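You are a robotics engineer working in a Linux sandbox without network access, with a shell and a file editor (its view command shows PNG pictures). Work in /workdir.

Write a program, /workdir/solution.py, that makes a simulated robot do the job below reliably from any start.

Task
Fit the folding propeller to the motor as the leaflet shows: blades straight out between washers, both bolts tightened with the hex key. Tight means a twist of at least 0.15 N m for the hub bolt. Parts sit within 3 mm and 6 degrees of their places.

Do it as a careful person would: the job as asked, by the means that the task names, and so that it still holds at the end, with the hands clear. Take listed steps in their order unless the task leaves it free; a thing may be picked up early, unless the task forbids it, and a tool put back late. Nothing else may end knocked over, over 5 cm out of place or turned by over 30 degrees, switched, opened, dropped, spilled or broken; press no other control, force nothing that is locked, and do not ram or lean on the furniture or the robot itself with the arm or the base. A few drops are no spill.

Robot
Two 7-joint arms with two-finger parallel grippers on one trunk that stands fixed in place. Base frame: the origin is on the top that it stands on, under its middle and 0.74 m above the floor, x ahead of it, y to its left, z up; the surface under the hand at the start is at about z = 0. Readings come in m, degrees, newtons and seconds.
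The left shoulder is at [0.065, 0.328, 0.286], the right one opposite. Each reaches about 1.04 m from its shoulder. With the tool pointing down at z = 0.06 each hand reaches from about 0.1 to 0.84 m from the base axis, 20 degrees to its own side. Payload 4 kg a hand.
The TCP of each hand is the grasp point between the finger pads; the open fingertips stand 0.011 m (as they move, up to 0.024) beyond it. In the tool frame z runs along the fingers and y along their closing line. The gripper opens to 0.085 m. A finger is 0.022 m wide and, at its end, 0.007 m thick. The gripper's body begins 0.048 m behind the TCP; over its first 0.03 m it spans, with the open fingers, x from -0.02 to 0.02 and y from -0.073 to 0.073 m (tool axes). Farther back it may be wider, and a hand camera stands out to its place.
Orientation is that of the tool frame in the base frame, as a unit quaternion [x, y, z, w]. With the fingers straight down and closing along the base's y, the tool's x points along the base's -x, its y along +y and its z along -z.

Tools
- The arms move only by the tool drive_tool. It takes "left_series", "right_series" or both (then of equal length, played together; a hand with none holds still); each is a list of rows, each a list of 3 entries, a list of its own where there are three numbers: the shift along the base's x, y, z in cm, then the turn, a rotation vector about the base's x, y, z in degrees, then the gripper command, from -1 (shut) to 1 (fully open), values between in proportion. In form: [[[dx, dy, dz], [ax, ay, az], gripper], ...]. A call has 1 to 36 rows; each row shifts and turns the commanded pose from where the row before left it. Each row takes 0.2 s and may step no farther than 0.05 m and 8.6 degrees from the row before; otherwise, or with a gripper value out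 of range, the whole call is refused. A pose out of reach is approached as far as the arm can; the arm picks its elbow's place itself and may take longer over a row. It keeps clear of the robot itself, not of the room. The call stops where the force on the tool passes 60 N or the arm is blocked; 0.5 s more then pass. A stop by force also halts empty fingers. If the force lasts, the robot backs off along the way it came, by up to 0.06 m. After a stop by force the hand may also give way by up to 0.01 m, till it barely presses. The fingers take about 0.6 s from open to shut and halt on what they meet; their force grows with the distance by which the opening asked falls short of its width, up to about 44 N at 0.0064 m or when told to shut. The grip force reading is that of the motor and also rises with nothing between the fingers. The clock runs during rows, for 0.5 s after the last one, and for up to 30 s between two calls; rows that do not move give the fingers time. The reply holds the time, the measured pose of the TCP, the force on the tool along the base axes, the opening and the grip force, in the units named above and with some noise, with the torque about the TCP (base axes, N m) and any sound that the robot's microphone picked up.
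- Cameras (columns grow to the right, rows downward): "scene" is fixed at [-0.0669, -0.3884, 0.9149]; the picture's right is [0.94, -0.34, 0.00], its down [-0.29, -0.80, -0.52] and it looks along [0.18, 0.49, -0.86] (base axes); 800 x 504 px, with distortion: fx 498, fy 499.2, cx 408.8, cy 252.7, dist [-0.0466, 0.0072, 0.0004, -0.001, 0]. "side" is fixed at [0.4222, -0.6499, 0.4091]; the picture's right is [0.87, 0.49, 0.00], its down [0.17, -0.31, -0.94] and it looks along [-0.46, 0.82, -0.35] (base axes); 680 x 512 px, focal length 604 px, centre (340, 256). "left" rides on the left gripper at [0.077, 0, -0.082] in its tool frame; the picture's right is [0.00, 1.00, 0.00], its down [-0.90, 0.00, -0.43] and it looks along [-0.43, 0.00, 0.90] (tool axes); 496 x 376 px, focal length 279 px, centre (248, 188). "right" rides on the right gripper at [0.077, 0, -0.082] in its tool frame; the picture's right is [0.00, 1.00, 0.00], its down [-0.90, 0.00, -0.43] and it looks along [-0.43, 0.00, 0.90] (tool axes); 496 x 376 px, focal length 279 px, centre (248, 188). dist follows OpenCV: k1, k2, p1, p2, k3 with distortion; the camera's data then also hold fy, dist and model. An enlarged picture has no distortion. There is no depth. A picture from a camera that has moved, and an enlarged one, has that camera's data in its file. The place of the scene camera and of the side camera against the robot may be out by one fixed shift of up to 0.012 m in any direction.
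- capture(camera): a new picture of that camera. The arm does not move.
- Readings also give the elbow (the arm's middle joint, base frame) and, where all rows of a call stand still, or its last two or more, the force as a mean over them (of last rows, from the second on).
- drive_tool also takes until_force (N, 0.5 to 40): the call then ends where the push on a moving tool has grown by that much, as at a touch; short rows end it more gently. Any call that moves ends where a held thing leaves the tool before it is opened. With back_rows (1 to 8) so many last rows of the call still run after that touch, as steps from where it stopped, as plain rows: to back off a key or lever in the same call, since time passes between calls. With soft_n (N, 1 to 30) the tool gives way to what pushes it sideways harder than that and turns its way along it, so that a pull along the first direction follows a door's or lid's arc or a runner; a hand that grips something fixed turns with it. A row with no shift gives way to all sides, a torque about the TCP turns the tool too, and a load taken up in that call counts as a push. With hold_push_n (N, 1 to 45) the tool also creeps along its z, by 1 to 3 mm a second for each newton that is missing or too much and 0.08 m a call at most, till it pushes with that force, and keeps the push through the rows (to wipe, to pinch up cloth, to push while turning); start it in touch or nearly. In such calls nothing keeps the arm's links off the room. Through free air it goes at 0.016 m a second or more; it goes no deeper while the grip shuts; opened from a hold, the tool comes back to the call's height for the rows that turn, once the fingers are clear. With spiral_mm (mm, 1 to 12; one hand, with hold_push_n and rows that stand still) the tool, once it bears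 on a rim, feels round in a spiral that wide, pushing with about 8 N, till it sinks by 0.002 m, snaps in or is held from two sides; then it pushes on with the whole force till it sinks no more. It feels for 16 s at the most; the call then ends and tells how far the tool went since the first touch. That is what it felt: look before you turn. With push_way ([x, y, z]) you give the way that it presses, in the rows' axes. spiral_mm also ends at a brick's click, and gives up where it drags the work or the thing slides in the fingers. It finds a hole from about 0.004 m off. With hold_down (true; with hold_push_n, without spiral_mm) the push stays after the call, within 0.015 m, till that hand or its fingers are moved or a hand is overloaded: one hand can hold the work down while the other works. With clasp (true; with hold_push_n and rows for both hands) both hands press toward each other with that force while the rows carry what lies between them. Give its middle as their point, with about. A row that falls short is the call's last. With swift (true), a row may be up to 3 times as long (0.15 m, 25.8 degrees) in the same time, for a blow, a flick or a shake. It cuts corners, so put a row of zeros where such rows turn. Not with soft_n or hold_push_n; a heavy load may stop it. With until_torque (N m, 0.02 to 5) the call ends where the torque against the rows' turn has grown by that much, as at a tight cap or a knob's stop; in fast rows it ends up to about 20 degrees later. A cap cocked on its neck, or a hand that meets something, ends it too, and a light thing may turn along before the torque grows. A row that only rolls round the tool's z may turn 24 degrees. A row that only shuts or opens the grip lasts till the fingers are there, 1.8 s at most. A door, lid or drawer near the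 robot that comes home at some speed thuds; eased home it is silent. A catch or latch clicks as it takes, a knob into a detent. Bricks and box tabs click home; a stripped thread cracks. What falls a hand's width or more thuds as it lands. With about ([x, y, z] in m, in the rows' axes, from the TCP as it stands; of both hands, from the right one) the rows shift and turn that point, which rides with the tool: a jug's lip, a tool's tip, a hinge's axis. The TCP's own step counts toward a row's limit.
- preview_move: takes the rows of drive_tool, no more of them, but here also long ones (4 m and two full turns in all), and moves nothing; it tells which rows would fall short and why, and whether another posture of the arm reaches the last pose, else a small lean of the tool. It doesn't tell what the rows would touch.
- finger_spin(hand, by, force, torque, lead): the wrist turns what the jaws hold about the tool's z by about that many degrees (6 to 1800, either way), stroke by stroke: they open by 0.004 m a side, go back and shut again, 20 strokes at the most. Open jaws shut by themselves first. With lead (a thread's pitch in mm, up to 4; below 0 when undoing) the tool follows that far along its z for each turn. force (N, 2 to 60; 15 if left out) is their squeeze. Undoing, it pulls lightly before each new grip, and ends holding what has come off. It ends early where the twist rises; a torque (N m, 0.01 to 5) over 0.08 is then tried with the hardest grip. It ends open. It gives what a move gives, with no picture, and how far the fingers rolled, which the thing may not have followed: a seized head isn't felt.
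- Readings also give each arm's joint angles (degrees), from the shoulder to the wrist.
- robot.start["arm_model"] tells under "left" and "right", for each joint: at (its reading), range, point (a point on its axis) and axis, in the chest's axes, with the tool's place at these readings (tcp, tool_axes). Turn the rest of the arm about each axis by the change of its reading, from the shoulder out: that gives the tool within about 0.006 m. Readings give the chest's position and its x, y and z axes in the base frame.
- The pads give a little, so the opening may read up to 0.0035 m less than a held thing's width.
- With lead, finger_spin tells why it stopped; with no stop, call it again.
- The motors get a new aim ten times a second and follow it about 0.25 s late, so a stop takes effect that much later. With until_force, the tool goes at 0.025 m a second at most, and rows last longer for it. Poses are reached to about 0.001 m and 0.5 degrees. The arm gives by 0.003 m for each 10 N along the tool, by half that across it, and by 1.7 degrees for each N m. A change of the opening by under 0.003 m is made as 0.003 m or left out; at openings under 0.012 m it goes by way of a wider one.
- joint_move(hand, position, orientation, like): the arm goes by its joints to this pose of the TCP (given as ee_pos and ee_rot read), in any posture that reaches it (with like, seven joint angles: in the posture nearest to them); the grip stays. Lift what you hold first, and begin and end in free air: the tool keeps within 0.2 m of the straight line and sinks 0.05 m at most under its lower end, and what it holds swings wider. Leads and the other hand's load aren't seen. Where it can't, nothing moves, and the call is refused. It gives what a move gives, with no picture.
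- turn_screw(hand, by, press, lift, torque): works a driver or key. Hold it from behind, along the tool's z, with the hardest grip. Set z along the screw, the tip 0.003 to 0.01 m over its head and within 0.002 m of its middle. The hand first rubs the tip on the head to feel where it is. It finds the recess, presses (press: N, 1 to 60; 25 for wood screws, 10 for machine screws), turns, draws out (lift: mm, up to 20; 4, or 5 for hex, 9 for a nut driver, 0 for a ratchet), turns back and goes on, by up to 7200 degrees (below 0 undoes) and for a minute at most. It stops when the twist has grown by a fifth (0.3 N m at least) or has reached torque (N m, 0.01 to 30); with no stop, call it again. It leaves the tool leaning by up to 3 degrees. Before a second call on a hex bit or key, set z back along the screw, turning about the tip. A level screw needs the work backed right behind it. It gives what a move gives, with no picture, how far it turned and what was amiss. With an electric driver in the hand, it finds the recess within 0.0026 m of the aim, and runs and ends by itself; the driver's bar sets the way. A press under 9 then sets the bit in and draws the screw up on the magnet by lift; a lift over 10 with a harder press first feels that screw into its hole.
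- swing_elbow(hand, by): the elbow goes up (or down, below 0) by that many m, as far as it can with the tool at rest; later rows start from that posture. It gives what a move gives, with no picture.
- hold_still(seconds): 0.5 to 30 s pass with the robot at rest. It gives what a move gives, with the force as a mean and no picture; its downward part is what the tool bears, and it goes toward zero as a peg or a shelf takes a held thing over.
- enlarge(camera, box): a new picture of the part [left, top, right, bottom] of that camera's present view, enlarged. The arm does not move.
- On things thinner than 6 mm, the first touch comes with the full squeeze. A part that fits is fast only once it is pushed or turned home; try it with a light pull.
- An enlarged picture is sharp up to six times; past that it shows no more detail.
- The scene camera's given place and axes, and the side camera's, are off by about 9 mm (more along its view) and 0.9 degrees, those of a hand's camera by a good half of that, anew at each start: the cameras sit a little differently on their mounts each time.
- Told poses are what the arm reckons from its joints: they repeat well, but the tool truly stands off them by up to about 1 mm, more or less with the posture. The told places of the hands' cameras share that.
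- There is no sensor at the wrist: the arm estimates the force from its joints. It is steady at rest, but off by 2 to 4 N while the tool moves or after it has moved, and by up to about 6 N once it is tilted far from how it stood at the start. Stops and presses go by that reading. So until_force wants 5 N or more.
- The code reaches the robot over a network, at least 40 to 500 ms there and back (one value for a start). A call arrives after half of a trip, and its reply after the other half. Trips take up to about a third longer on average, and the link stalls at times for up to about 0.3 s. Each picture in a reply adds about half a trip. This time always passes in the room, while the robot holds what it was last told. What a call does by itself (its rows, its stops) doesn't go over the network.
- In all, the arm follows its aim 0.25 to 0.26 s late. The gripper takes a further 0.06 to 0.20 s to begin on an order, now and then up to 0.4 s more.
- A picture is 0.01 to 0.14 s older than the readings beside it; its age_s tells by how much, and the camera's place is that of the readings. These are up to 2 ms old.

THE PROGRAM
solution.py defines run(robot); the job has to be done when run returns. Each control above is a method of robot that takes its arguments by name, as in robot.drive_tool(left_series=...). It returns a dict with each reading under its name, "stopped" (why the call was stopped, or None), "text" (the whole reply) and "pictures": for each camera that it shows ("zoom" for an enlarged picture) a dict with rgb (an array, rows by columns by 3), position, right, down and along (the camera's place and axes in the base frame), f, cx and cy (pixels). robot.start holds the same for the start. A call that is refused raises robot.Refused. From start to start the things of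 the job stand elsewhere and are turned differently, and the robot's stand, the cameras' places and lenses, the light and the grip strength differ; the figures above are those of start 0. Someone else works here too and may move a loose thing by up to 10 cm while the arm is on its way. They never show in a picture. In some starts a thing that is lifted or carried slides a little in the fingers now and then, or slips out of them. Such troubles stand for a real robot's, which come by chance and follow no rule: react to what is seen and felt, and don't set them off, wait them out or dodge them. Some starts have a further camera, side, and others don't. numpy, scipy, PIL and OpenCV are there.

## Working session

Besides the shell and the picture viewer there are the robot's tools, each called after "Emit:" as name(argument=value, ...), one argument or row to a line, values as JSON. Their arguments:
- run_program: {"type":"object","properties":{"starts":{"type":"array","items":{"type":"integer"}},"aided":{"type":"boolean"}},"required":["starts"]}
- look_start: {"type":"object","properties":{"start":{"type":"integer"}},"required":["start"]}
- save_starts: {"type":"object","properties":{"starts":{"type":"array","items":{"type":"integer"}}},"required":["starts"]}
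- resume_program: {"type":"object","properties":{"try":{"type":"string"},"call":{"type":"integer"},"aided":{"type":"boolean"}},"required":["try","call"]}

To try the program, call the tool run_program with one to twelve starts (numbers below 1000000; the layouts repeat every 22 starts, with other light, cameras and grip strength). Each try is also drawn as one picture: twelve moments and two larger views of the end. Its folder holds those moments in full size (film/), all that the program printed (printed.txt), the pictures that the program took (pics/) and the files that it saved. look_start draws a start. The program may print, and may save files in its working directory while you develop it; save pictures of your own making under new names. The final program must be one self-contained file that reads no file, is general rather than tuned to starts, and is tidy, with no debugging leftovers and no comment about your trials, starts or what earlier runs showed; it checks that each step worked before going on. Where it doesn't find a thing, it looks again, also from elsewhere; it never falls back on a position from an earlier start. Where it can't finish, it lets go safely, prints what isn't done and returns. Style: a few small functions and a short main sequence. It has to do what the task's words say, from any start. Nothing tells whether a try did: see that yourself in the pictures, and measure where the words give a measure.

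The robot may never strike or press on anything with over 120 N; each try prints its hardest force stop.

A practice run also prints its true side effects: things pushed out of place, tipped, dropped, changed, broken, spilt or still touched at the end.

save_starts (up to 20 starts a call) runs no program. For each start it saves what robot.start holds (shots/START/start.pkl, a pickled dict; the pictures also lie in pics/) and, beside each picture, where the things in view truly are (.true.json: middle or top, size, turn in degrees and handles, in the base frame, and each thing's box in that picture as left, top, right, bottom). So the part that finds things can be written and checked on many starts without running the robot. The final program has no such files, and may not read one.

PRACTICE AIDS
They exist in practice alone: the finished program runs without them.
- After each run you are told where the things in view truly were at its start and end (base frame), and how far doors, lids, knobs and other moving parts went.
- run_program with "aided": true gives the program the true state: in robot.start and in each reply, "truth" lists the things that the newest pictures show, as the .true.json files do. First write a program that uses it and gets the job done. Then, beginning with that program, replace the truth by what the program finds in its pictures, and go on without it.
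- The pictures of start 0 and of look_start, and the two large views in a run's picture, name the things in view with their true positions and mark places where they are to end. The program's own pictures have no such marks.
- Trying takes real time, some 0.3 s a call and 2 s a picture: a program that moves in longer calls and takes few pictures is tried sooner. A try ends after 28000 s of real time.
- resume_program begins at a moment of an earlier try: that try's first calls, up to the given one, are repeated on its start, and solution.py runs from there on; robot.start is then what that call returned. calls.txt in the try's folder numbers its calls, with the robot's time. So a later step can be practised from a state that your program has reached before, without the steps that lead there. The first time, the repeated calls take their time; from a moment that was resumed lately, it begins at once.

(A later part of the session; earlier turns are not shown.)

Emit:
run_program(
  starts=[1],
  aided=true,
)

```text
start 1: the program ran to its end; ended at 2 s after 7 calls; force stops 0; side effects: none; picture: runs/002_start1/film.png
truly, at the start (base frame, m): propeller blade middle [0.184, -0.017, 0.007], turned 163.0 degrees; nylon washer middle [0.245, 0.575, 0.016], turned 90.0 degrees; nylon washer middle [0.198, 0.575, 0.016], turned 90.0 degrees; propeller blade middle [0.203, -0.157, 0.007], turned -12.0 degrees; nylon washer middle [0.245, 0.625, 0.016], turned 90.0 degrees; nylon washer middle [0.198, 0.625, 0.016], turned 90.0 degrees; clamp plate middle [0.262, 0.17, 0.004], turned -158.0 degrees; hub bolt middle [0.137, 0.566, 0.012], turned 32.0 degrees; hub bolt middle [0.158, 0.605, 0.012], turned -40.0 degrees; t-handle hex key middle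 [0.095, 0.6, 0.066], turned 90.0 degrees; tape measure middle [-0.22, 0.77, 0.033], turned 73.0 degrees
truly, at the end (base frame, m): propeller blade middle [0.184, -0.017, 0.007], turned 163.0 degrees; nylon washer middle [0.245, 0.575, 0.016], turned 90.0 degrees; nylon washer middle [0.198, 0.575, 0.016], turned 90.0 degrees; propeller blade middle [0.203, -0.157, 0.007], turned -12.0 degrees; nylon washer middle [0.245, 0.625, 0.016], turned 90.0 degrees; nylon washer middle [0.198, 0.625, 0.016], turned 90.0 degrees; clamp plate middle [0.262, 0.17, 0.004], turned -158.0 degrees; hub bolt middle [0.137, 0.566, 0.012], turned 32.0 degrees; hub bolt middle [0.158, 0.605, 0.012], turned -40.0 degrees; t-handle hex key middle [0.095, 0.6, 0.066], turned 90.0 degrees; tape measure middle [-0.22, 0.77, 0.033], turned 73.0 degrees
1.92 times; it has an f, cx and cy of its own
zoom {'position': array([0.6976, 0.8164, 0.7408]), 'right': array([-0.6901,  0.7237,  0.    ]), 'down': array([ 0.4893,  0.4666, -0.7368]), 'along': array([-0.5332, -0.5085, -0.6761]), 'f': 1655.7, 'cx': -24.3, 'cy': -75.9, 'age_s': 0.039, 'rgb': (506, 800, 3)}
```

```bash
cd /workdir; ls -R runs; cat runs/002_start1/printed.txt runs/002_start1/calls.txt
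```

```text
runs:
002_start1

runs/002_start1:
calls.txt
film
film.png
pics
printed.txt
solution.py

runs/002_start1/film:
00_0s.png
01_0s.png
02_0s.png
03_0s.png
04_0s.png
05_0s.png
06_2s.png
07_2s.png
08_2s.png
09_2s.png
10_2s.png
11_2s.png

runs/002_start1/pics:
000_left.json
000_left.png
000_right.json
000_right.png
000_scene.json
000_scene.png
000_side.json
000_side.png
001_zoom.json
001_zoom.png
002_zoom.json
002_zoom.png
003_zoom.json
003_zoom.png
004_zoom.json
004_zoom.png
005_zoom.json
005_zoom.png
006_zoom.json
006_zoom.png
007_zoom.json
007_zoom.png
1.92 times; it has an f, cx and cy of its own
zoom {'position': array([0.6976, 0.8164, 0.7408]), 'right': array([-0.6901,  0.7237,  0.    ]), 'down': array([ 0.4893,  0.4666, -0.7368]), 'along': array([-0.5332, -0.5085, -0.6761]), 'f': 1655.7, 'cx': -24.3, 'cy': -75.9, 'age_s': 0.039, 'rgb': (506, 800, 3)}
1 0.1 s enlarge
2 0.3 s enlarge
3 0.6 s enlarge
4 0.9 s enlarge
5 1.1 s enlarge
6 1.3 s enlarge
7 1.6 s enlarge
```

View /workdir/runs/002_start1/film.png

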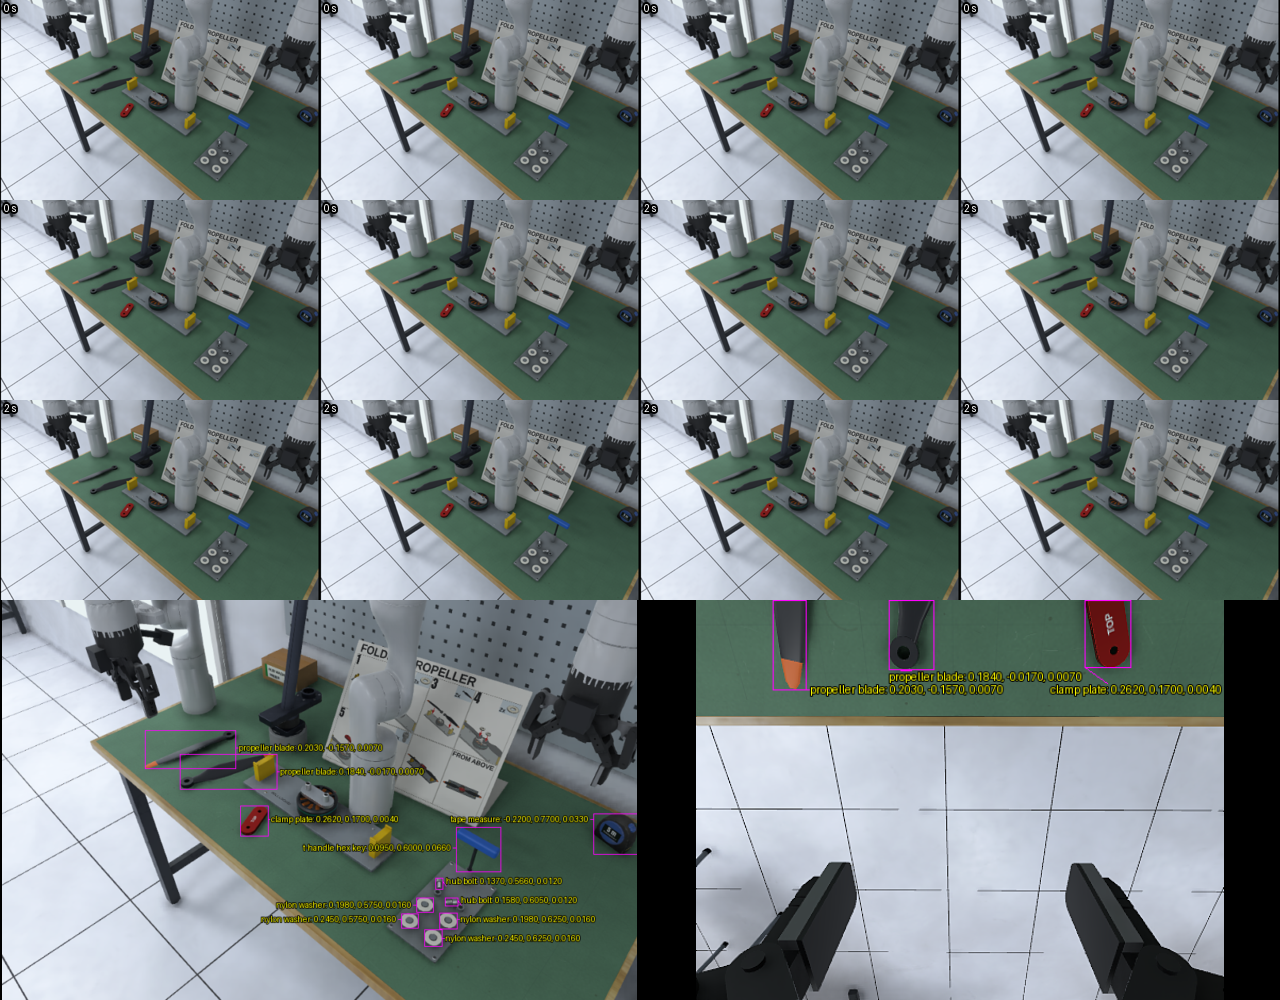

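```bash
cd /workdir; cat > solution.py <<'E'
def run(robot):
    for b in ([420,80,660,290],[440,90,560,190],[520,110,650,220],[425,150,545,250],[510,180,640,290]):
        r=robot.enlarge(camera="scene", box=b)
E
python3 -c "
import cv2, numpy as np
a=cv2.imread('runs/002_start1/pics/006_zoom.png');b=cv2.imread('runs/002_start1/pics/007_zoom.png')
print(a.shape,b.shape)
cv2.imwrite('/tmp/a.png',np.hstack([a,b]))"
```

```text
(506, 800, 3) (506, 800, 3)
```

Emit:
run_program(
  starts=[10],
  aided=true,
)

```text
start 10: the program ran to its end; ended at 3 s after 5 calls; force stops 0; side effects: none; picture: runs/003_start10/film.png
truly, at the start (base frame, m): propeller blade middle [0.146, 0.569, 0.007], turned 2.0 degrees; nylon washer middle [0.055, -0.075, 0.016], turned -90.0 degrees; nylon washer middle [0.102, -0.075, 0.016], turned -90.0 degrees; propeller blade middle [0.157, 0.712, 0.007], turned 21.0 degrees; nylon washer middle [0.055, -0.125, 0.016], turned -90.0 degrees; nylon washer middle [0.102, -0.125, 0.016], turned -90.0 degrees; clamp plate middle [0.121, -0.232, 0.004], turned 165.0 degrees; hub bolt middle [0.145, -0.075, 0.015], turned -90.0 degrees; hub bolt middle [0.145, -0.125, 0.015], turned -90.0 degrees; t-handle hex key middle [0.205, -0.1, 0.066], turned -90.0 degrees; leaflet middle [0.451, 0.159, 0.133], turned -86.0 degrees; washer carton middle [0.545, 0.755, 0.035], turned -86.0 degrees
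truly, at the end (base frame, m): propeller blade middle [0.146, 0.569, 0.007], turned 2.0 degrees; nylon washer middle [0.055, -0.075, 0.016], turned -90.0 degrees; nylon washer middle [0.102, -0.075, 0.016], turned -90.0 degrees; propeller blade middle [0.157, 0.712, 0.007], turned 21.0 degrees; nylon washer middle [0.055, -0.125, 0.016], turned -90.0 degrees; nylon washer middle [0.102, -0.125, 0.016], turned -90.0 degrees; clamp plate middle [0.121, -0.232, 0.004], turned 165.0 degrees; hub bolt middle [0.145, -0.075, 0.015], turned -90.0 degrees; hub bolt middle [0.145, -0.125, 0.015], turned -90.0 degrees; t-handle hex key middle [0.205, -0.1, 0.066], turned -90.0 degrees; leaflet middle [0.451, 0.159, 0.133], turned -86.0 degrees; washer carton middle [0.545, 0.755, 0.035], turned -86.0 degrees
```

View /tmp/a.png

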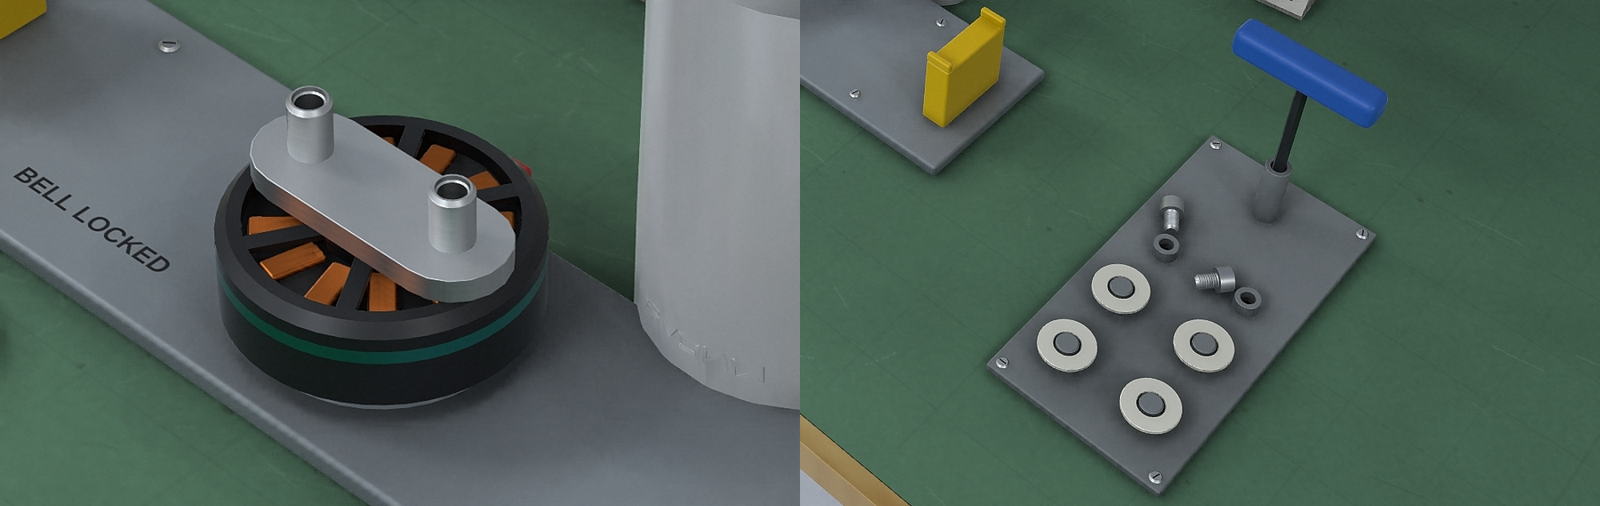

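```bash
cd /workdir; python3 -c "
import cv2, numpy as np
a=[cv2.imread(f'runs/003_start10/pics/00{i}_zoom.png') for i in range(2,6)]
cv2.imwrite('/tmp/a.png',np.vstack([np.hstack(a[:2]),np.hstack(a[2:])]))"
```

```text
(no output)
```

View /tmp/a.png

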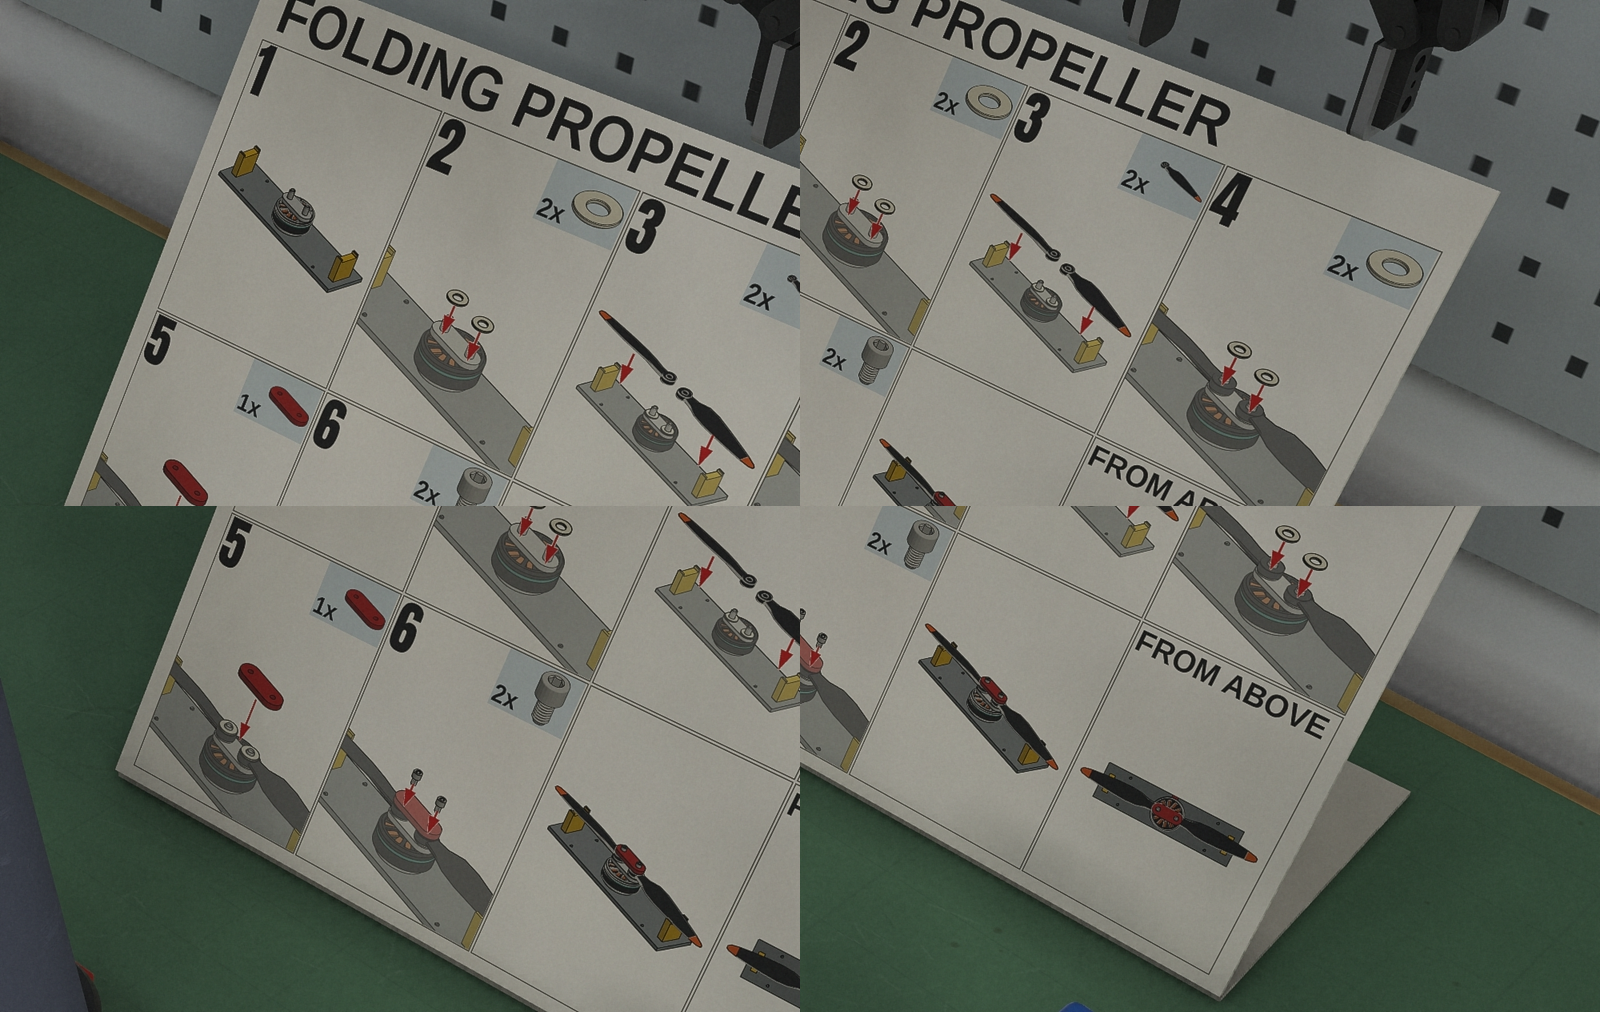

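Emit:
look_start(
  start=2,
)

```text
time: 0.0
left_ee_pos: [0.3696, 0.5734, 0.331]
left_ee_rot: [0.0, 1.0, 0.0, 0.0]
left_ft_force: [0.0, 0.0, 0.0]
left_moment: [0.0, 0.0, 0.0]
left_finger_gap: 0.0851
left_grasp_force: 0.0
left_joint angles: [-20.4, 11.7, 22.6, 89.5, -4.5, 79.7, -136.6]
left_elbow: [0.14, 0.366, 0.697]
right_ee_pos: [0.3721, 0.0563, 0.3418]
right_ee_rot: [0.0, 1.0, 0.0, 0.0]
right_ft_force: [0.0, 0.0, 0.0]
right_moment: [0.0, 0.0, 0.0]
right_finger_gap: 0.0851
right_grasp_force: 0.0
right_joint angles: [54.5, 25.6, 6.1, 66.9, -2.7, 87.6, 131.2]
right_elbow: [0.17, -0.1851, 0.665]
chest position: [0.0003, -0.0, 0.2856]
chest axes: [[1.0, 0.0, 0.0], [0.0, 1.0, 0.0], [0.0, 0.0, 1.0]]
pictures: runs/004_start2/pics/000_scene.png, runs/004_start2/pics/000_right.png, runs/004_start2/pics/000_left.png, runs/004_start2/pics/000_side.png
```

View /workdir/runs/004_start2/pics/000_scene.png

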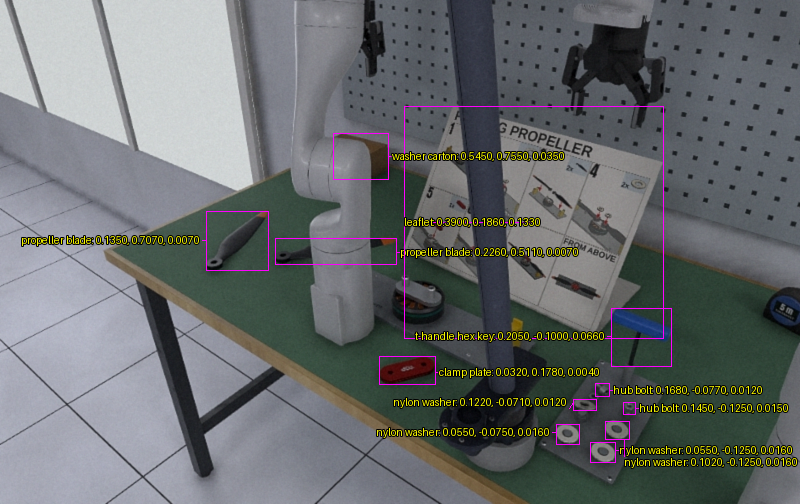

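View /workdir/runs/004_start2/pics/000_side.png

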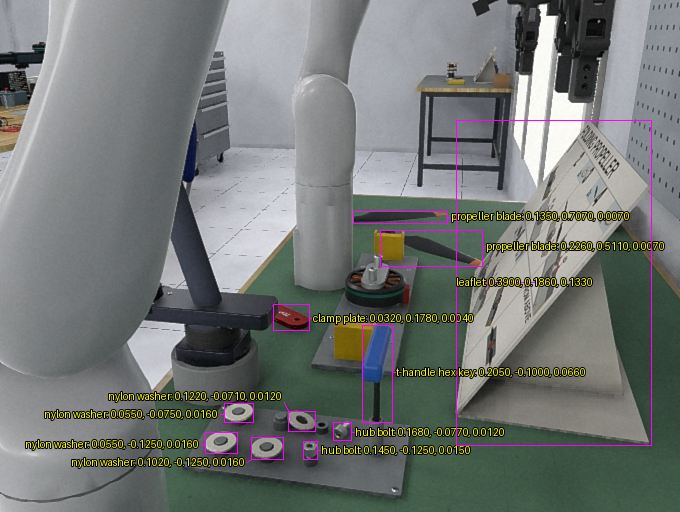

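```bash
cd /workdir; python3 -c "
import json,glob,pickle
for i in range(20):
    T={}
    for f in glob.glob(f'shots/{i}/pics/*.true.json'):
        for t in json.load(open(f))['things']:
            T[(t['name'],tuple(t['centre']))]=t
    print(i,[ (T[k]['centre'],T[k]['tilt'],T[k]['yaw']) for k in sorted(T) if 'nylon' in k[0] and (T[k]['tilt']!=0 or T[k]['centre'][2]!=0.016)], len([k for k in T if 'nylon' in k[0]]), set(k for t in T.values() for k in t)-{'name','centre','size','yaw','tilt','foot_top_z','box'})
"
```

```text
0 [] 4 set()
1 [] 4 set()
2 [([0.122, -0.071, 0.012], 22, -87.0)] 4 set()
3 [] 4 set()
4 [] 4 set()
5 [] 4 set()
6 [] 4 set()
7 [] 4 set()
8 [] 4 set()
9 [] 4 set()
10 [] 4 set()
11 [] 4 set()
12 [] 4 set()
13 [] 4 set()
14 [] 4 set()
15 [] 4 set()
16 [] 4 set()
17 [] 4 set()
18 [] 4 set()
19 [] 4 set()
```

Emit:
save_starts(
  starts=[22,23,24,25,26,27,28,29,30,31,32,33,34,35,36,37,38,39,40,41],
)

```text
shots/22: start.pkl, pics/000_scene.true.json, pics/000_right.true.json, pics/000_left.true.json, pics/000_side.true.json
shots/23: start.pkl, pics/000_scene.true.json, pics/000_right.true.json, pics/000_left.true.json, pics/000_side.true.json
shots/24: start.pkl, pics/000_scene.true.json, pics/000_right.true.json, pics/000_left.true.json, pics/000_side.true.json
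shots/25: start.pkl, pics/000_scene.true.json, pics/000_right.true.json, pics/000_left.true.json, pics/000_side.true.json
shots/26: start.pkl, pics/000_scene.true.json, pics/000_right.true.json, pics/000_left.true.json, pics/000_side.true.json
shots/27: start.pkl, pics/000_scene.true.json, pics/000_right.true.json, pics/000_left.true.json, pics/000_side.true.json
shots/28: start.pkl, pics/000_scene.true.json, pics/000_right.true.json, pics/000_left.true.json, pics/000_side.true.json
shots/29: start.pkl, pics/000_scene.true.json, pics/000_right.true.json, pics/000_left.true.json, pics/000_side.true.json
shots/30: start.pkl, pics/000_scene.true.json, pics/000_right.true.json, pics/000_left.true.json, pics/000_side.true.json
shots/31: start.pkl, pics/000_scene.true.json, pics/000_right.true.json, pics/000_left.true.json, pics/000_side.true.json
shots/32: start.pkl, pics/000_scene.true.json, pics/000_right.true.json, pics/000_left.true.json, pics/000_side.true.json
shots/33: start.pkl, pics/000_scene.true.json, pics/000_right.true.json, pics/000_left.true.json, pics/000_side.true.json
shots/34: start.pkl, pics/000_scene.true.json, pics/000_right.true.json, pics/000_left.true.json, pics/000_side.true.json
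shots/35: start.pkl, pics/000_scene.true.json, pics/000_right.true.json, pics/000_left.true.json, pics/000_side.true.json
shots/36: start.pkl, pics/000_scene.true.json, pics/000_right.true.json, pics/000_left.true.json, pics/000_side.true.json
shots/37: start.pkl, pics/000_scene.true.json, pics/000_right.true.json, pics/000_left.true.json, pics/000_side.true.json
shots/38: start.pkl, pics/000_scene.true.json, pics/000_right.true.json, pics/000_left.true.json, pics/000_side.true.json
shots/39: start.pkl, pics/000_scene.true.json, pics/000_right.true.json, pics/000_left.true.json, pics/000_side.true.json
shots/40: start.pkl, pics/000_scene.true.json, pics/000_right.true.json, pics/000_left.true.json, pics/000_side.true.json
shots/41: start.pkl, pics/000_scene.true.json, pics/000_right.true.json, pics/000_left.true.json, pics/000_side.true.json
```

```bash
cd /workdir; mkdir -p dev; cat > dev/tr.py <<'E'
import json,glob,pickle
def truth(i):
    T={}
    for f in glob.glob(f'/workdir/shots/{i}/pics/*.true.json'):
        for t in json.load(open(f))['things']:
            T[(t['name'],tuple(t['centre']))]=t
    return [T[k] for k in sorted(T)]
def start(i): return pickle.load(open(f'/workdir/shots/{i}/start.pkl','rb'))
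E
cd dev; python3 -c "
from tr import *
for i in range(20):
  for j in (i,i+22):
    T=truth(j); s=start(j)
    print(j,'side' in s['pictures'],[(t['name'][:5],t['centre'][:2],t['yaw'],t['tilt']) for t in T if t['name'][:5] in ('hub b','clamp') or (t['name'][:5]=='nylon' and t['centre'][2]!=0.016)], s['pictures']['scene']['position'].round(2))
"
```

```text
0 True [('clamp', [0.099, -0.218], -146.0, 0), ('hub b', [0.145, -0.075], -90.0, 0), ('hub b', [0.171, -0.114], -83.0, 90)] [-0.07 -0.39  0.91]
22 True [('clamp', [0.099, -0.218], -146.0, 0), ('hub b', [0.145, -0.075], -90.0, 0), ('hub b', [0.171, -0.114], -83.0, 90)] [0.25 0.13 1.15]
1 True [('clamp', [0.262, 0.17], -158.0, 0), ('hub b', [0.137, 0.566], 32.0, 90), ('hub b', [0.158, 0.605], -40.0, 90)] [0.7  0.82 0.74]
23 True [('clamp', [0.262, 0.17], -158.0, 0), ('hub b', [0.137, 0.566], 32.0, 90), ('hub b', [0.158, 0.605], -40.0, 90)] [0.87 1.06 1.06]
2 True [('clamp', [0.032, 0.178], 147.0, 0), ('hub b', [0.145, -0.125], -90.0, 0), ('hub b', [0.168, -0.077], 68.0, 90), ('nylon', [0.122, -0.071], -87.0, 22)] [-0.51 -0.26  0.65]
24 True [('clamp', [0.032, 0.178], 147.0, 0), ('hub b', [0.145, -0.125], -90.0, 0), ('hub b', [0.168, -0.077], 68.0, 90), ('nylon', [0.122, -0.071], -87.0, 22)] [-0.48 -0.25  0.68]
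3 True [('clamp', [0.056, -0.119], -58.0, 0), ('hub b', [0.145, -0.575], -90.0, 0), ('hub b', [0.164, -0.625], -15.0, 90)] [-0.2  -0.73  0.99]
25 True [('clamp', [0.056, -0.119], -58.0, 0), ('hub b', [0.145, -0.575], -90.0, 0), ('hub b', [0.164, -0.625], -15.0, 90)] [ 0.45 -0.83  0.93]
4 True [('clamp', [0.065, -0.225], 126.0, 0), ('hub b', [0.145, -0.625], -90.0, 0), ('hub b', [0.145, -0.575], -90.0, 0)] [-0.69  0.56  0.85]
26 True [('clamp', [0.065, -0.225], 126.0, 0), ('hub b', [0.145, -0.625], -90.0, 0), ('hub b', [0.145, -0.575], -90.0, 0)] [ 0.33 -0.84  0.99]
5 True [('clamp', [0.025, 0.141], 59.0, 0), ('hub b', [0.145, -0.075], -90.0, 0), ('hub b', [0.149, -0.107], 100.0, 89)] [ 0.04 -0.32  0.9 ]
27 True [('clamp', [0.025, 0.141], 59.0, 0), ('hub b', [0.145, -0.075], -90.0, 0), ('hub b', [0.149, -0.106], 100.0, 89)] [-0.25 -0.33  0.81]
6 True [('clamp', [0.061, 0.11], -128.0, 0), ('hub b', [0.145, -0.125], -90.0, 0), ('hub b', [0.145, -0.075], -90.0, 0)] [-0.18 -0.46  0.74]
28 True [('clamp', [0.061, 0.11], -128.0, 0), ('hub b', [0.145, -0.125], -90.0, 0), ('hub b', [0.145, -0.075], -90.0, 0)] [-0.19 -0.48  0.7 ]
7 True [('clamp', [0.063, -0.21], -107.0, 0), ('hub b', [0.139, 0.126], 37.0, 90), ('hub b', [0.155, 0.075], 90.0, 0)] [0.01 0.22 0.91]
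29 True [('clamp', [0.063, -0.21], -107.0, 0), ('hub b', [0.139, 0.126], 37.0, 90), ('hub b', [0.155, 0.075], 90.0, 0)] [-0.04  0.37  0.77]
8 True [('clamp', [0.314, -0.44], -15.0, 0), ('hub b', [0.184, 0.12], 23.0, 90), ('hub b', [0.205, 0.075], 90.0, 0)] [-0.02  0.3   0.87]
30 True [('clamp', [0.314, -0.44], -15.0, 0), ('hub b', [0.184, 0.12], 23.0, 90), ('hub b', [0.205, 0.075], 90.0, 0)] [0.45 0.41 0.77]
9 True [('clamp', [0.324, -0.004], -25.0, 0), ('hub b', [0.205, 0.125], 90.0, 0), ('hub b', [0.205, 0.175], 90.0, 0)] [ 1.02 -0.9   1.03]
31 True [('clamp', [0.324, -0.004], -25.0, 0), ('hub b', [0.205, 0.125], 90.0, 0), ('hub b', [0.205, 0.175], 90.0, 0)] [ 0.08 -0.44  1.46]
10 True [('clamp', [0.121, -0.232], 165.0, 0), ('hub b', [0.145, -0.125], -90.0, 0), ('hub b', [0.145, -0.075], -90.0, 0)] [-0.39 -0.34  0.8 ]
32 True [('clamp', [0.121, -0.232], 165.0, 0), ('hub b', [0.145, -0.125], -90.0, 0), ('hub b', [0.145, -0.075], -90.0, 0)] [-0.16 -0.34  0.94]
11 True [('clamp', [0.051, -0.1], -8.0, 0), ('hub b', [0.145, -0.625], -90.0, 0), ('hub b', [0.169, -0.566], 40.0, 90)] [ 0.5  -0.94  0.69]
33 True [('clamp', [0.051, -0.1], -8.0, 0), ('hub b', [0.145, -0.625], -90.0, 0), ('hub b', [0.169, -0.566], 40.0, 90)] [ 0.45 -0.75  1.02]
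12 True [('clamp', [0.251, -0.201], 96.0, 0), ('hub b', [0.142, 0.123], 73.0, 90), ('hub b', [0.155, 0.075], 90.0, 0)] [0.01 0.22 0.96]
34 True [('clamp', [0.251, -0.201], 96.0, 0), ('hub b', [0.142, 0.123], 73.0, 90), ('hub b', [0.155, 0.075], 90.0, 0)] [0.51 0.45 0.68]
13 True [('clamp', [0.265, -0.094], -36.0, 0), ('hub b', [0.134, 0.076], 143.0, 90), ('hub b', [0.138, 0.115], 156.0, 90)] [0.49 0.47 0.62]
35 True [('clamp', [0.265, -0.094], -36.0, 0), ('hub b', [0.134, 0.076], 143.0, 90), ('hub b', [0.138, 0.115], 156.0, 90)] [0.34 0.41 0.76]
14 True [('clamp', [0.043, 0.181], -101.0, 0), ('hub b', [0.145, -0.125], -90.0, 0), ('hub b', [0.145, -0.075], -90.0, 0)] [-0.11 -0.24  0.92]
36 True [('clamp', [0.043, 0.181], -101.0, 0), ('hub b', [0.145, -0.125], -90.0, 0), ('hub b', [0.145, -0.075], -90.0, 0)] [-0.42 -0.72  0.82]
15 True [('clamp', [0.077, -0.203], -171.0, 0), ('hub b', [0.145, -0.125], -90.0, 0), ('hub b', [0.145, -0.075], -90.0, 0)] [-0.47 -0.14  0.86]
37 True [('clamp', [0.077, -0.203], -171.0, 0), ('hub b', [0.145, -0.125], -90.0, 0), ('hub b', [0.145, -0.075], -90.0, 0)] [-0.59 -0.15  0.71]
16 True [('clamp', [0.162, 0.514], 164.0, 0), ('hub b', [0.155, 0.575], 90.0, 0), ('hub b', [0.155, 0.625], 90.0, 0)] [0.7  0.7  0.82]
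38 True [('clamp', [0.162, 0.514], 164.0, 0), ('hub b', [0.155, 0.575], 90.0, 0), ('hub b', [0.155, 0.625], 90.0, 0)] [0.63 0.74 0.82]
17 True [('clamp', [0.208, 0.027], -138.0, 0), ('hub b', [0.145, -0.125], -90.0, 0), ('hub b', [0.145, -0.075], -90.0, 0)] [-0.12 -0.47  0.81]
39 True [('clamp', [0.208, 0.027], -138.0, 0), ('hub b', [0.145, -0.125], -90.0, 0), ('hub b', [0.145, -0.075], -90.0, 0)] [-0.17 -0.27  0.98]
18 True [('clamp', [0.263, 0.457], -57.0, 0), ('hub b', [0.155, 0.575], 90.0, 0), ('hub b', [0.155, 0.625], 90.0, 0)] [0.42 0.95 0.84]
40 True [('clamp', [0.263, 0.457], -57.0, 0), ('hub b', [0.155, 0.575], 90.0, 0), ('hub b', [0.155, 0.625], 90.0, 0)] [ 0.93 -0.14  0.69]
19 True [('clamp', [0.322, 0.248], 113.0, 0), ('hub b', [0.205, 0.525], 90.0, 0), ('hub b', [0.205, 0.575], 90.0, 0)] [0.63 0.75 0.83]
41 True [('clamp', [0.322, 0.248], 113.0, 0), ('hub b', [0.205, 0.525], 90.0, 0), ('hub b', [0.205, 0.575], 90.0, 0)] [-0.09  0.02  0.79]
```

```bash
cd /workdir; cat > solution.py <<'E'
import time, os, numpy as np
def run(robot):
    print(os.getcwd(), os.listdir('.'), os.path.exists('/workdir/dev/tr.py'))
    print([a for a in dir(robot) if not a.startswith('_')])
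    def T(name,**k):
        t=time.time()
        try:
            r=getattr(robot,name)(**k)
            print('##',name,k,'%.2fs'%(time.time()-t),list(r['pictures']), [x for x in r if x not in robot.start])
            print('\n'.join(l for l in r['text'].split('\n') if not l.startswith(('left_','chest'))))
            return r
        except robot.Refused as e:
            print('##',name,k,'REFUSED',e)
    T('preview_move',right_series=[[[-22,25,-17],[0,0,0],1]])
    T('preview_move',right_series=[[[-22,25,0],[0,0,0],1],[[0,0,-17],[0,0,0],1]])
    T('preview_move',right_series=[[[-32,-8,0],[0,0,0],1],[[0,0,-25],[0,0,0],1]])
    T('preview_move',right_series=[[[-32,-13,0],[0,0,0],1],[[0,0,-25],[0,0,0],1]])
    T('preview_move',right_series=[[[-27,-8,0],[0,0,0],1],[[0,0,-25],[0,0,0],1]])
    T('preview_move',right_series=[[[-27,-8,0],[0,0,180],1],[[0,0,-25],[0,0,0],1]])
    T('drive_tool',right_series=[[[-3,0,0],[0,0,0],1]]*5)
    T('capture',camera='right')
    T('hold_still',seconds=0.5)
    T('joint_move',hand='right',position=[0.2,-0.1,0.25],orientation=[0,1,0,0])
    T('capture',camera='right')
    T('enlarge',camera='right',box=[200,0,300,100])
    T('swing_elbow',hand='right',by=-0.05)
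    T('joint_move',hand='right',position=[0.0,0.0,0.25],orientation=[0,1,0,0])
    T('joint_move',hand='left',position=[0.3,0.6,0.3],orientation=[0,1,0,0])
E
```

```text
(no output)
```

Emit:
run_program(
  starts=[0],
)

```text
start 0: the program ran to its end; ended at 28 s after 15 calls; force stops 0; side effects: none; picture: runs/006_start0/film.png
truly, at the start (base frame, m): propeller blade middle [0.197, 0.548, 0.007], turned 4.0 degrees; nylon washer middle [0.055, -0.075, 0.016], turned -90.0 degrees; nylon washer middle [0.102, -0.075, 0.016], turned -90.0 degrees; propeller blade middle [0.192, 0.681, 0.007], turned 6.0 degrees; nylon washer middle [0.055, -0.125, 0.016], turned -90.0 degrees; nylon washer middle [0.102, -0.125, 0.016], turned -90.0 degrees; clamp plate middle [0.099, -0.218, 0.004], turned -146.0 degrees; hub bolt middle [0.145, -0.075, 0.015], turned -90.0 degrees; hub bolt middle [0.171, -0.114, 0.012], turned -83.0 degrees; t-handle hex key middle [0.205, -0.1, 0.066], turned -90.0 degrees; leaflet middle [0.467, 0.18, 0.133], turned -84.0 degrees; tape measure middle [0.52, -0.27, 0.033], turned -107.0 degrees
truly, at the end (base frame, m): propeller blade middle [0.197, 0.548, 0.007], turned 4.0 degrees; nylon washer middle [0.055, -0.075, 0.016], turned -90.0 degrees; nylon washer middle [0.102, -0.075, 0.016], turned -90.0 degrees; propeller blade middle [0.192, 0.681, 0.007], turned 6.0 degrees; nylon washer middle [0.055, -0.125, 0.016], turned -90.0 degrees; nylon washer middle [0.102, -0.125, 0.016], turned -90.0 degrees; clamp plate middle [0.099, -0.218, 0.004], turned -146.0 degrees; hub bolt middle [0.145, -0.075, 0.015], turned -90.0 degrees; hub bolt middle [0.171, -0.114, 0.012], turned -83.0 degrees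; t-handle hex key middle [0.205, -0.1, 0.066], turned -90.0 degrees; washer carton middle [0.545, 0.755, 0.035], turned -86.0 degrees; leaflet middle [0.467, 0.18, 0.133], turned -84.0 degrees; tape measure middle [0.52, -0.27, 0.033], turned -107.0 degrees
0, 0], 1], [[-3, 0, 0], [0, 0, 0], 1]]} 0.59s [] ["right joints allow a turn about the tool's z of"]
time: 4.1
right_ee_pos: [0.2263, 0.0036, 0.2717]
right_ee_rot: [-0.001, 1.0, 0.001, 0.001]
right_ft_force: [0.6, 0.0, -0.3]
right_moment: [-0.04, 0.1, 0.02]
right_finger_gap: 0.0853
right_grasp_force: 0.0
right_joint angles: [57.6, 11.3, -6.9, 100.7, 1.5, 68.0, 115.1]
right_elbow: [0.1081, -0.2639, 0.699]
right joints allow a turn about the tool's z of: [300.0, -60.0]
## capture {'camera': 'right'} 0.48s ['right'] ['taken']
taken
## hold_still {'seconds': 0.5} 0.38s [] ['left_mean force', 'right_mean force']
time: 6.0
right_ee_pos: [0.2263, 0.0037, 0.2718]
right_ee_rot: [0.0, 1.0, 0.0, 0.0]
right_ft_force: [0.5, 0.0, -0.1]
right_mean force: [0.51, 0.1, -0.16]
right_moment: [-0.06, 0.07, 0.04]
right_finger_gap: 0.0853
right_grasp_force: 0.1
right_joint angles: [57.6, 11.4, -6.9, 100.6, 1.5, 68.0, 115.1]
right_elbow: [0.109, -0.2631, 0.698]
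## joint_move {'hand': 'right', 'position': [0.2, -0.1, 0.25], 'orientation': [0, 1, 0, 0]} 0.84s [] []
time: 7.9
right_ee_pos: [0.1998, -0.1006, 0.2504]
right_ee_rot: [0.0, 1.0, 0.002, 0.001]
right_ft_force: [0.4, 1.4, 0.8]
right_moment: [-0.28, 0.02, 0.07]
right_finger_gap: 0.0853
right_grasp_force: 0.0
right_joint angles: [52.2, -1.3, -6.0, 119.0, -0.2, 62.0, 121.9]
right_elbow: [0.0579, -0.341, 0.7059]
## capture {'camera': 'right'} 0.40s ['right'] ['taken']
taken
## enlarge {'camera': 'right', 'box': [200, 0, 300, 100]} 0.39s ['zoom'] ['3.76 times; it has an f, cx and cy of its own']
3.76 times; it has an f, cx and cy of its own
## swing_elbow {'hand': 'right', 'by': -0.05} 0.99s [] []
time: 13.6
right_ee_pos: [0.1997, -0.1002, 0.2501]
right_ee_rot: [-0.001, 1.0, 0.0, 0.0]
right_ft_force: [0.3, -1.2, 0.7]
right_moment: [0.06, 0.03, -0.06]
right_finger_gap: 0.0853
right_grasp_force: 0.1
right_joint angles: [156.9, -27.6, 72.8, 120.6, 28.0, 70.5, 83.8]
right_elbow: [0.238, -0.395, 0.6619]
## joint_move {'hand': 'right', 'position': [0.0, 0.0, 0.25], 'orientation': [0, 1, 0, 0]} REFUSED it found no way there; nothing moved
## joint_move {'hand': 'left', 'position': [0.3, 0.6, 0.3], 'orientation': [0, 1, 0, 0]} 4.19s [] []
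time: 27.9
right_ee_pos: [0.1998, -0.1003, 0.2501]
right_ee_rot: [0.0, 1.0, 0.0, 0.0]
right_ft_force: [0.3, -1.3, 0.8]
right_moment: [0.09, 0.02, -0.01]
right_finger_gap: 0.0853
right_grasp_force: 0.0
right_joint angles: [156.8, -27.5, 72.8, 120.6, 27.9, 70.5, 83.9]
right_elbow: [0.238, -0.395, 0.6619]
```

```bash
cd /workdir; head -c 5500 runs/006_start0/printed.txt; cat runs/006_start0/calls.txt
```

```text
/workdir/runs/006_start0 ['.link', 'solution.py', 'printed.txt', 'pics'] True
['Refused', 'start']
## preview_move {'right_series': [[[-22, 25, -17], [0, 0, 0], 1]]} 0.25s [] ['right hand would fall short']
right hand would fall short: row 1 (row 1: the arm would meet the other arm; short by 0.041 m and 0.0 degrees; no clear posture reaches the last pose from here; it does with the tool turned by [11.0, 11.0, 0.0] degrees about the base axes)
## preview_move {'right_series': [[[-22, 25, 0], [0, 0, 0], 1], [[0, 0, -17], [0, 0, 0], 1]]} 0.31s [] ['right hand would fall short']
right hand would fall short: row 1, 2 (row 1: the arm would meet the other arm; short by 0.01 m and 0.0 degrees; no clear posture reaches the last pose from here; it does with the tool turned by [11.0, 11.0, 0.0] degrees about the base axes)
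## preview_move {'right_series': [[[-32, -8, 0], [0, 0, 0], 1], [[0, 0, -25], [0, 0, 0], 1]]} 0.34s [] ['right hand would fall short']
right hand would fall short: row 2 (row 2: the arm would meet the robot's body; short by 0.038 m and 0.0 degrees; no clear posture reaches the last pose from here; it does with the tool turned by [0.0, 15.0, 0.0] degrees about the base axes)
## preview_move {'right_series': [[[-32, -13, 0], [0, 0, 0], 1], [[0, 0, -25], [0, 0, 0], 1]]} 0.32s [] ['right hand would fall short']
right hand would fall short: row 2 (row 2: joint 4 at its end (1 is at the shoulder); short by 0.074 m and 0.0 degrees; no clear posture reaches the last pose from here; it does with the tool turned by [-15.0, 0.0, 0.0] degrees about the base axes)
## preview_move {'right_series': [[[-27, -8, 0], [0, 0, 0], 1], [[0, 0, -25], [0, 0, 0], 1]]} 0.14s [] ['every row is in reach']
every row is in reach
## preview_move {'right_series': [[[-27, -8, 0], [0, 0, 180], 1], [[0, 0, -25], [0, 0, 0], 1]]} 0.40s [] ['right hand would fall short']
right hand would fall short: row 1, 2 (row 1: joint 6, 7 at its end (1 is at the shoulder); short by 0.026 m and 19.0 degrees; another posture of the arm reaches the last pose)
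## drive_tool {'right_series': [[[-3, 0, 0], [0, 0, 0], 1], [[-3, 0, 0], [0, 0, 0], 1], [[-3, 0, 0], [0, 0, 0], 1], [[-3, 0, 0], [0, 0, 0], 1], [[-3, 0, 0], [0, 0, 0], 1]]} 0.59s [] ["right joints allow a turn about the tool's z of"]
time: 4.1
right_ee_pos: [0.2263, 0.0036, 0.2717]
right_ee_rot: [-0.001, 1.0, 0.001, 0.001]
right_ft_force: [0.6, 0.0, -0.3]
right_moment: [-0.04, 0.1, 0.02]
right_finger_gap: 0.0853
right_grasp_force: 0.0
right_joint angles: [57.6, 11.3, -6.9, 100.7, 1.5, 68.0, 115.1]
right_elbow: [0.1081, -0.2639, 0.699]
right joints allow a turn about the tool's z of: [300.0, -60.0]
## capture {'camera': 'right'} 0.48s ['right'] ['taken']
taken
## hold_still {'seconds': 0.5} 0.38s [] ['left_mean force', 'right_mean force']
time: 6.0
right_ee_pos: [0.2263, 0.0037, 0.2718]
right_ee_rot: [0.0, 1.0, 0.0, 0.0]
right_ft_force: [0.5, 0.0, -0.1]
right_mean force: [0.51, 0.1, -0.16]
right_moment: [-0.06, 0.07, 0.04]
right_finger_gap: 0.0853
right_grasp_force: 0.1
right_joint angles: [57.6, 11.4, -6.9, 100.6, 1.5, 68.0, 115.1]
right_elbow: [0.109, -0.2631, 0.698]
## joint_move {'hand': 'right', 'position': [0.2, -0.1, 0.25], 'orientation': [0, 1, 0, 0]} 0.84s [] []
time: 7.9
right_ee_pos: [0.1998, -0.1006, 0.2504]
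right_ee_rot: [0.0, 1.0, 0.002, 0.001]
right_ft_force: [0.4, 1.4, 0.8]
right_moment: [-0.28, 0.02, 0.07]
right_finger_gap: 0.0853
right_grasp_force: 0.0
right_joint angles: [52.2, -1.3, -6.0, 119.0, -0.2, 62.0, 121.9]
right_elbow: [0.0579, -0.341, 0.7059]
## capture {'camera': 'right'} 0.40s ['right'] ['taken']
taken
## enlarge {'camera': 'right', 'box': [200, 0, 300, 100]} 0.39s ['zoom'] ['3.76 times; it has an f, cx and cy of its own']
3.76 times; it has an f, cx and cy of its own
## swing_elbow {'hand': 'right', 'by': -0.05} 0.99s [] []
time: 13.6
right_ee_pos: [0.1997, -0.1002, 0.2501]
right_ee_rot: [-0.001, 1.0, 0.0, 0.0]
right_ft_force: [0.3, -1.2, 0.7]
right_moment: [0.06, 0.03, -0.06]
right_finger_gap: 0.0853
right_grasp_force: 0.1
right_joint angles: [156.9, -27.6, 72.8, 120.6, 28.0, 70.5, 83.8]
right_elbow: [0.238, -0.395, 0.6619]
## joint_move {'hand': 'right', 'position': [0.0, 0.0, 0.25], 'orientation': [0, 1, 0, 0]} REFUSED it found no way there; nothing moved
## joint_move {'hand': 'left', 'position': [0.3, 0.6, 0.3], 'orientation': [0, 1, 0, 0]} 4.19s [] []
time: 27.9
right_ee_pos: [0.1998, -0.1003, 0.2501]
right_ee_rot: [0.0, 1.0, 0.0, 0.0]
right_ft_force: [0.3, -1.3, 0.8]
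right_moment: [0.09, 0.02, -0.01]
right_finger_gap: 0.0853
right_grasp_force: 0.0
right_joint angles: [156.8, -27.5, 72.8, 120.6, 27.9, 70.5, 83.9]
right_elbow: [0.238, -0.395, 0.6619]
1 0.2 s preview_move
2 0.6 s preview_move
3 1.0 s preview_move
4 1.4 s preview_move
5 1.8 s preview_move
6 2.1 s preview_move
7 4.1 s drive_tool
8 4.5 s capture
9 6.0 s hold_still
10 7.9 s joint_move
11 8.2 s capture
12 8.8 s enlarge
13 13.6 s swing_elbow
14 27.9 s joint_move
```

```bash
cd /workdir; ls runs/006_start0/pics; python3 -c "
import cv2, numpy as np,glob
a=[cv2.imread(f) for f in sorted(glob.glob('runs/006_start0/pics/0*.png'))[4:]]
cv2.imwrite('/tmp/a.png',np.hstack(a))"
```

```text
000_left.json
000_left.png
000_right.json
000_right.png
000_scene.json
000_scene.png
000_side.json
000_side.png
008_right.json
008_right.png
012_right.json
012_right.png
013_zoom.json
013_zoom.png
```

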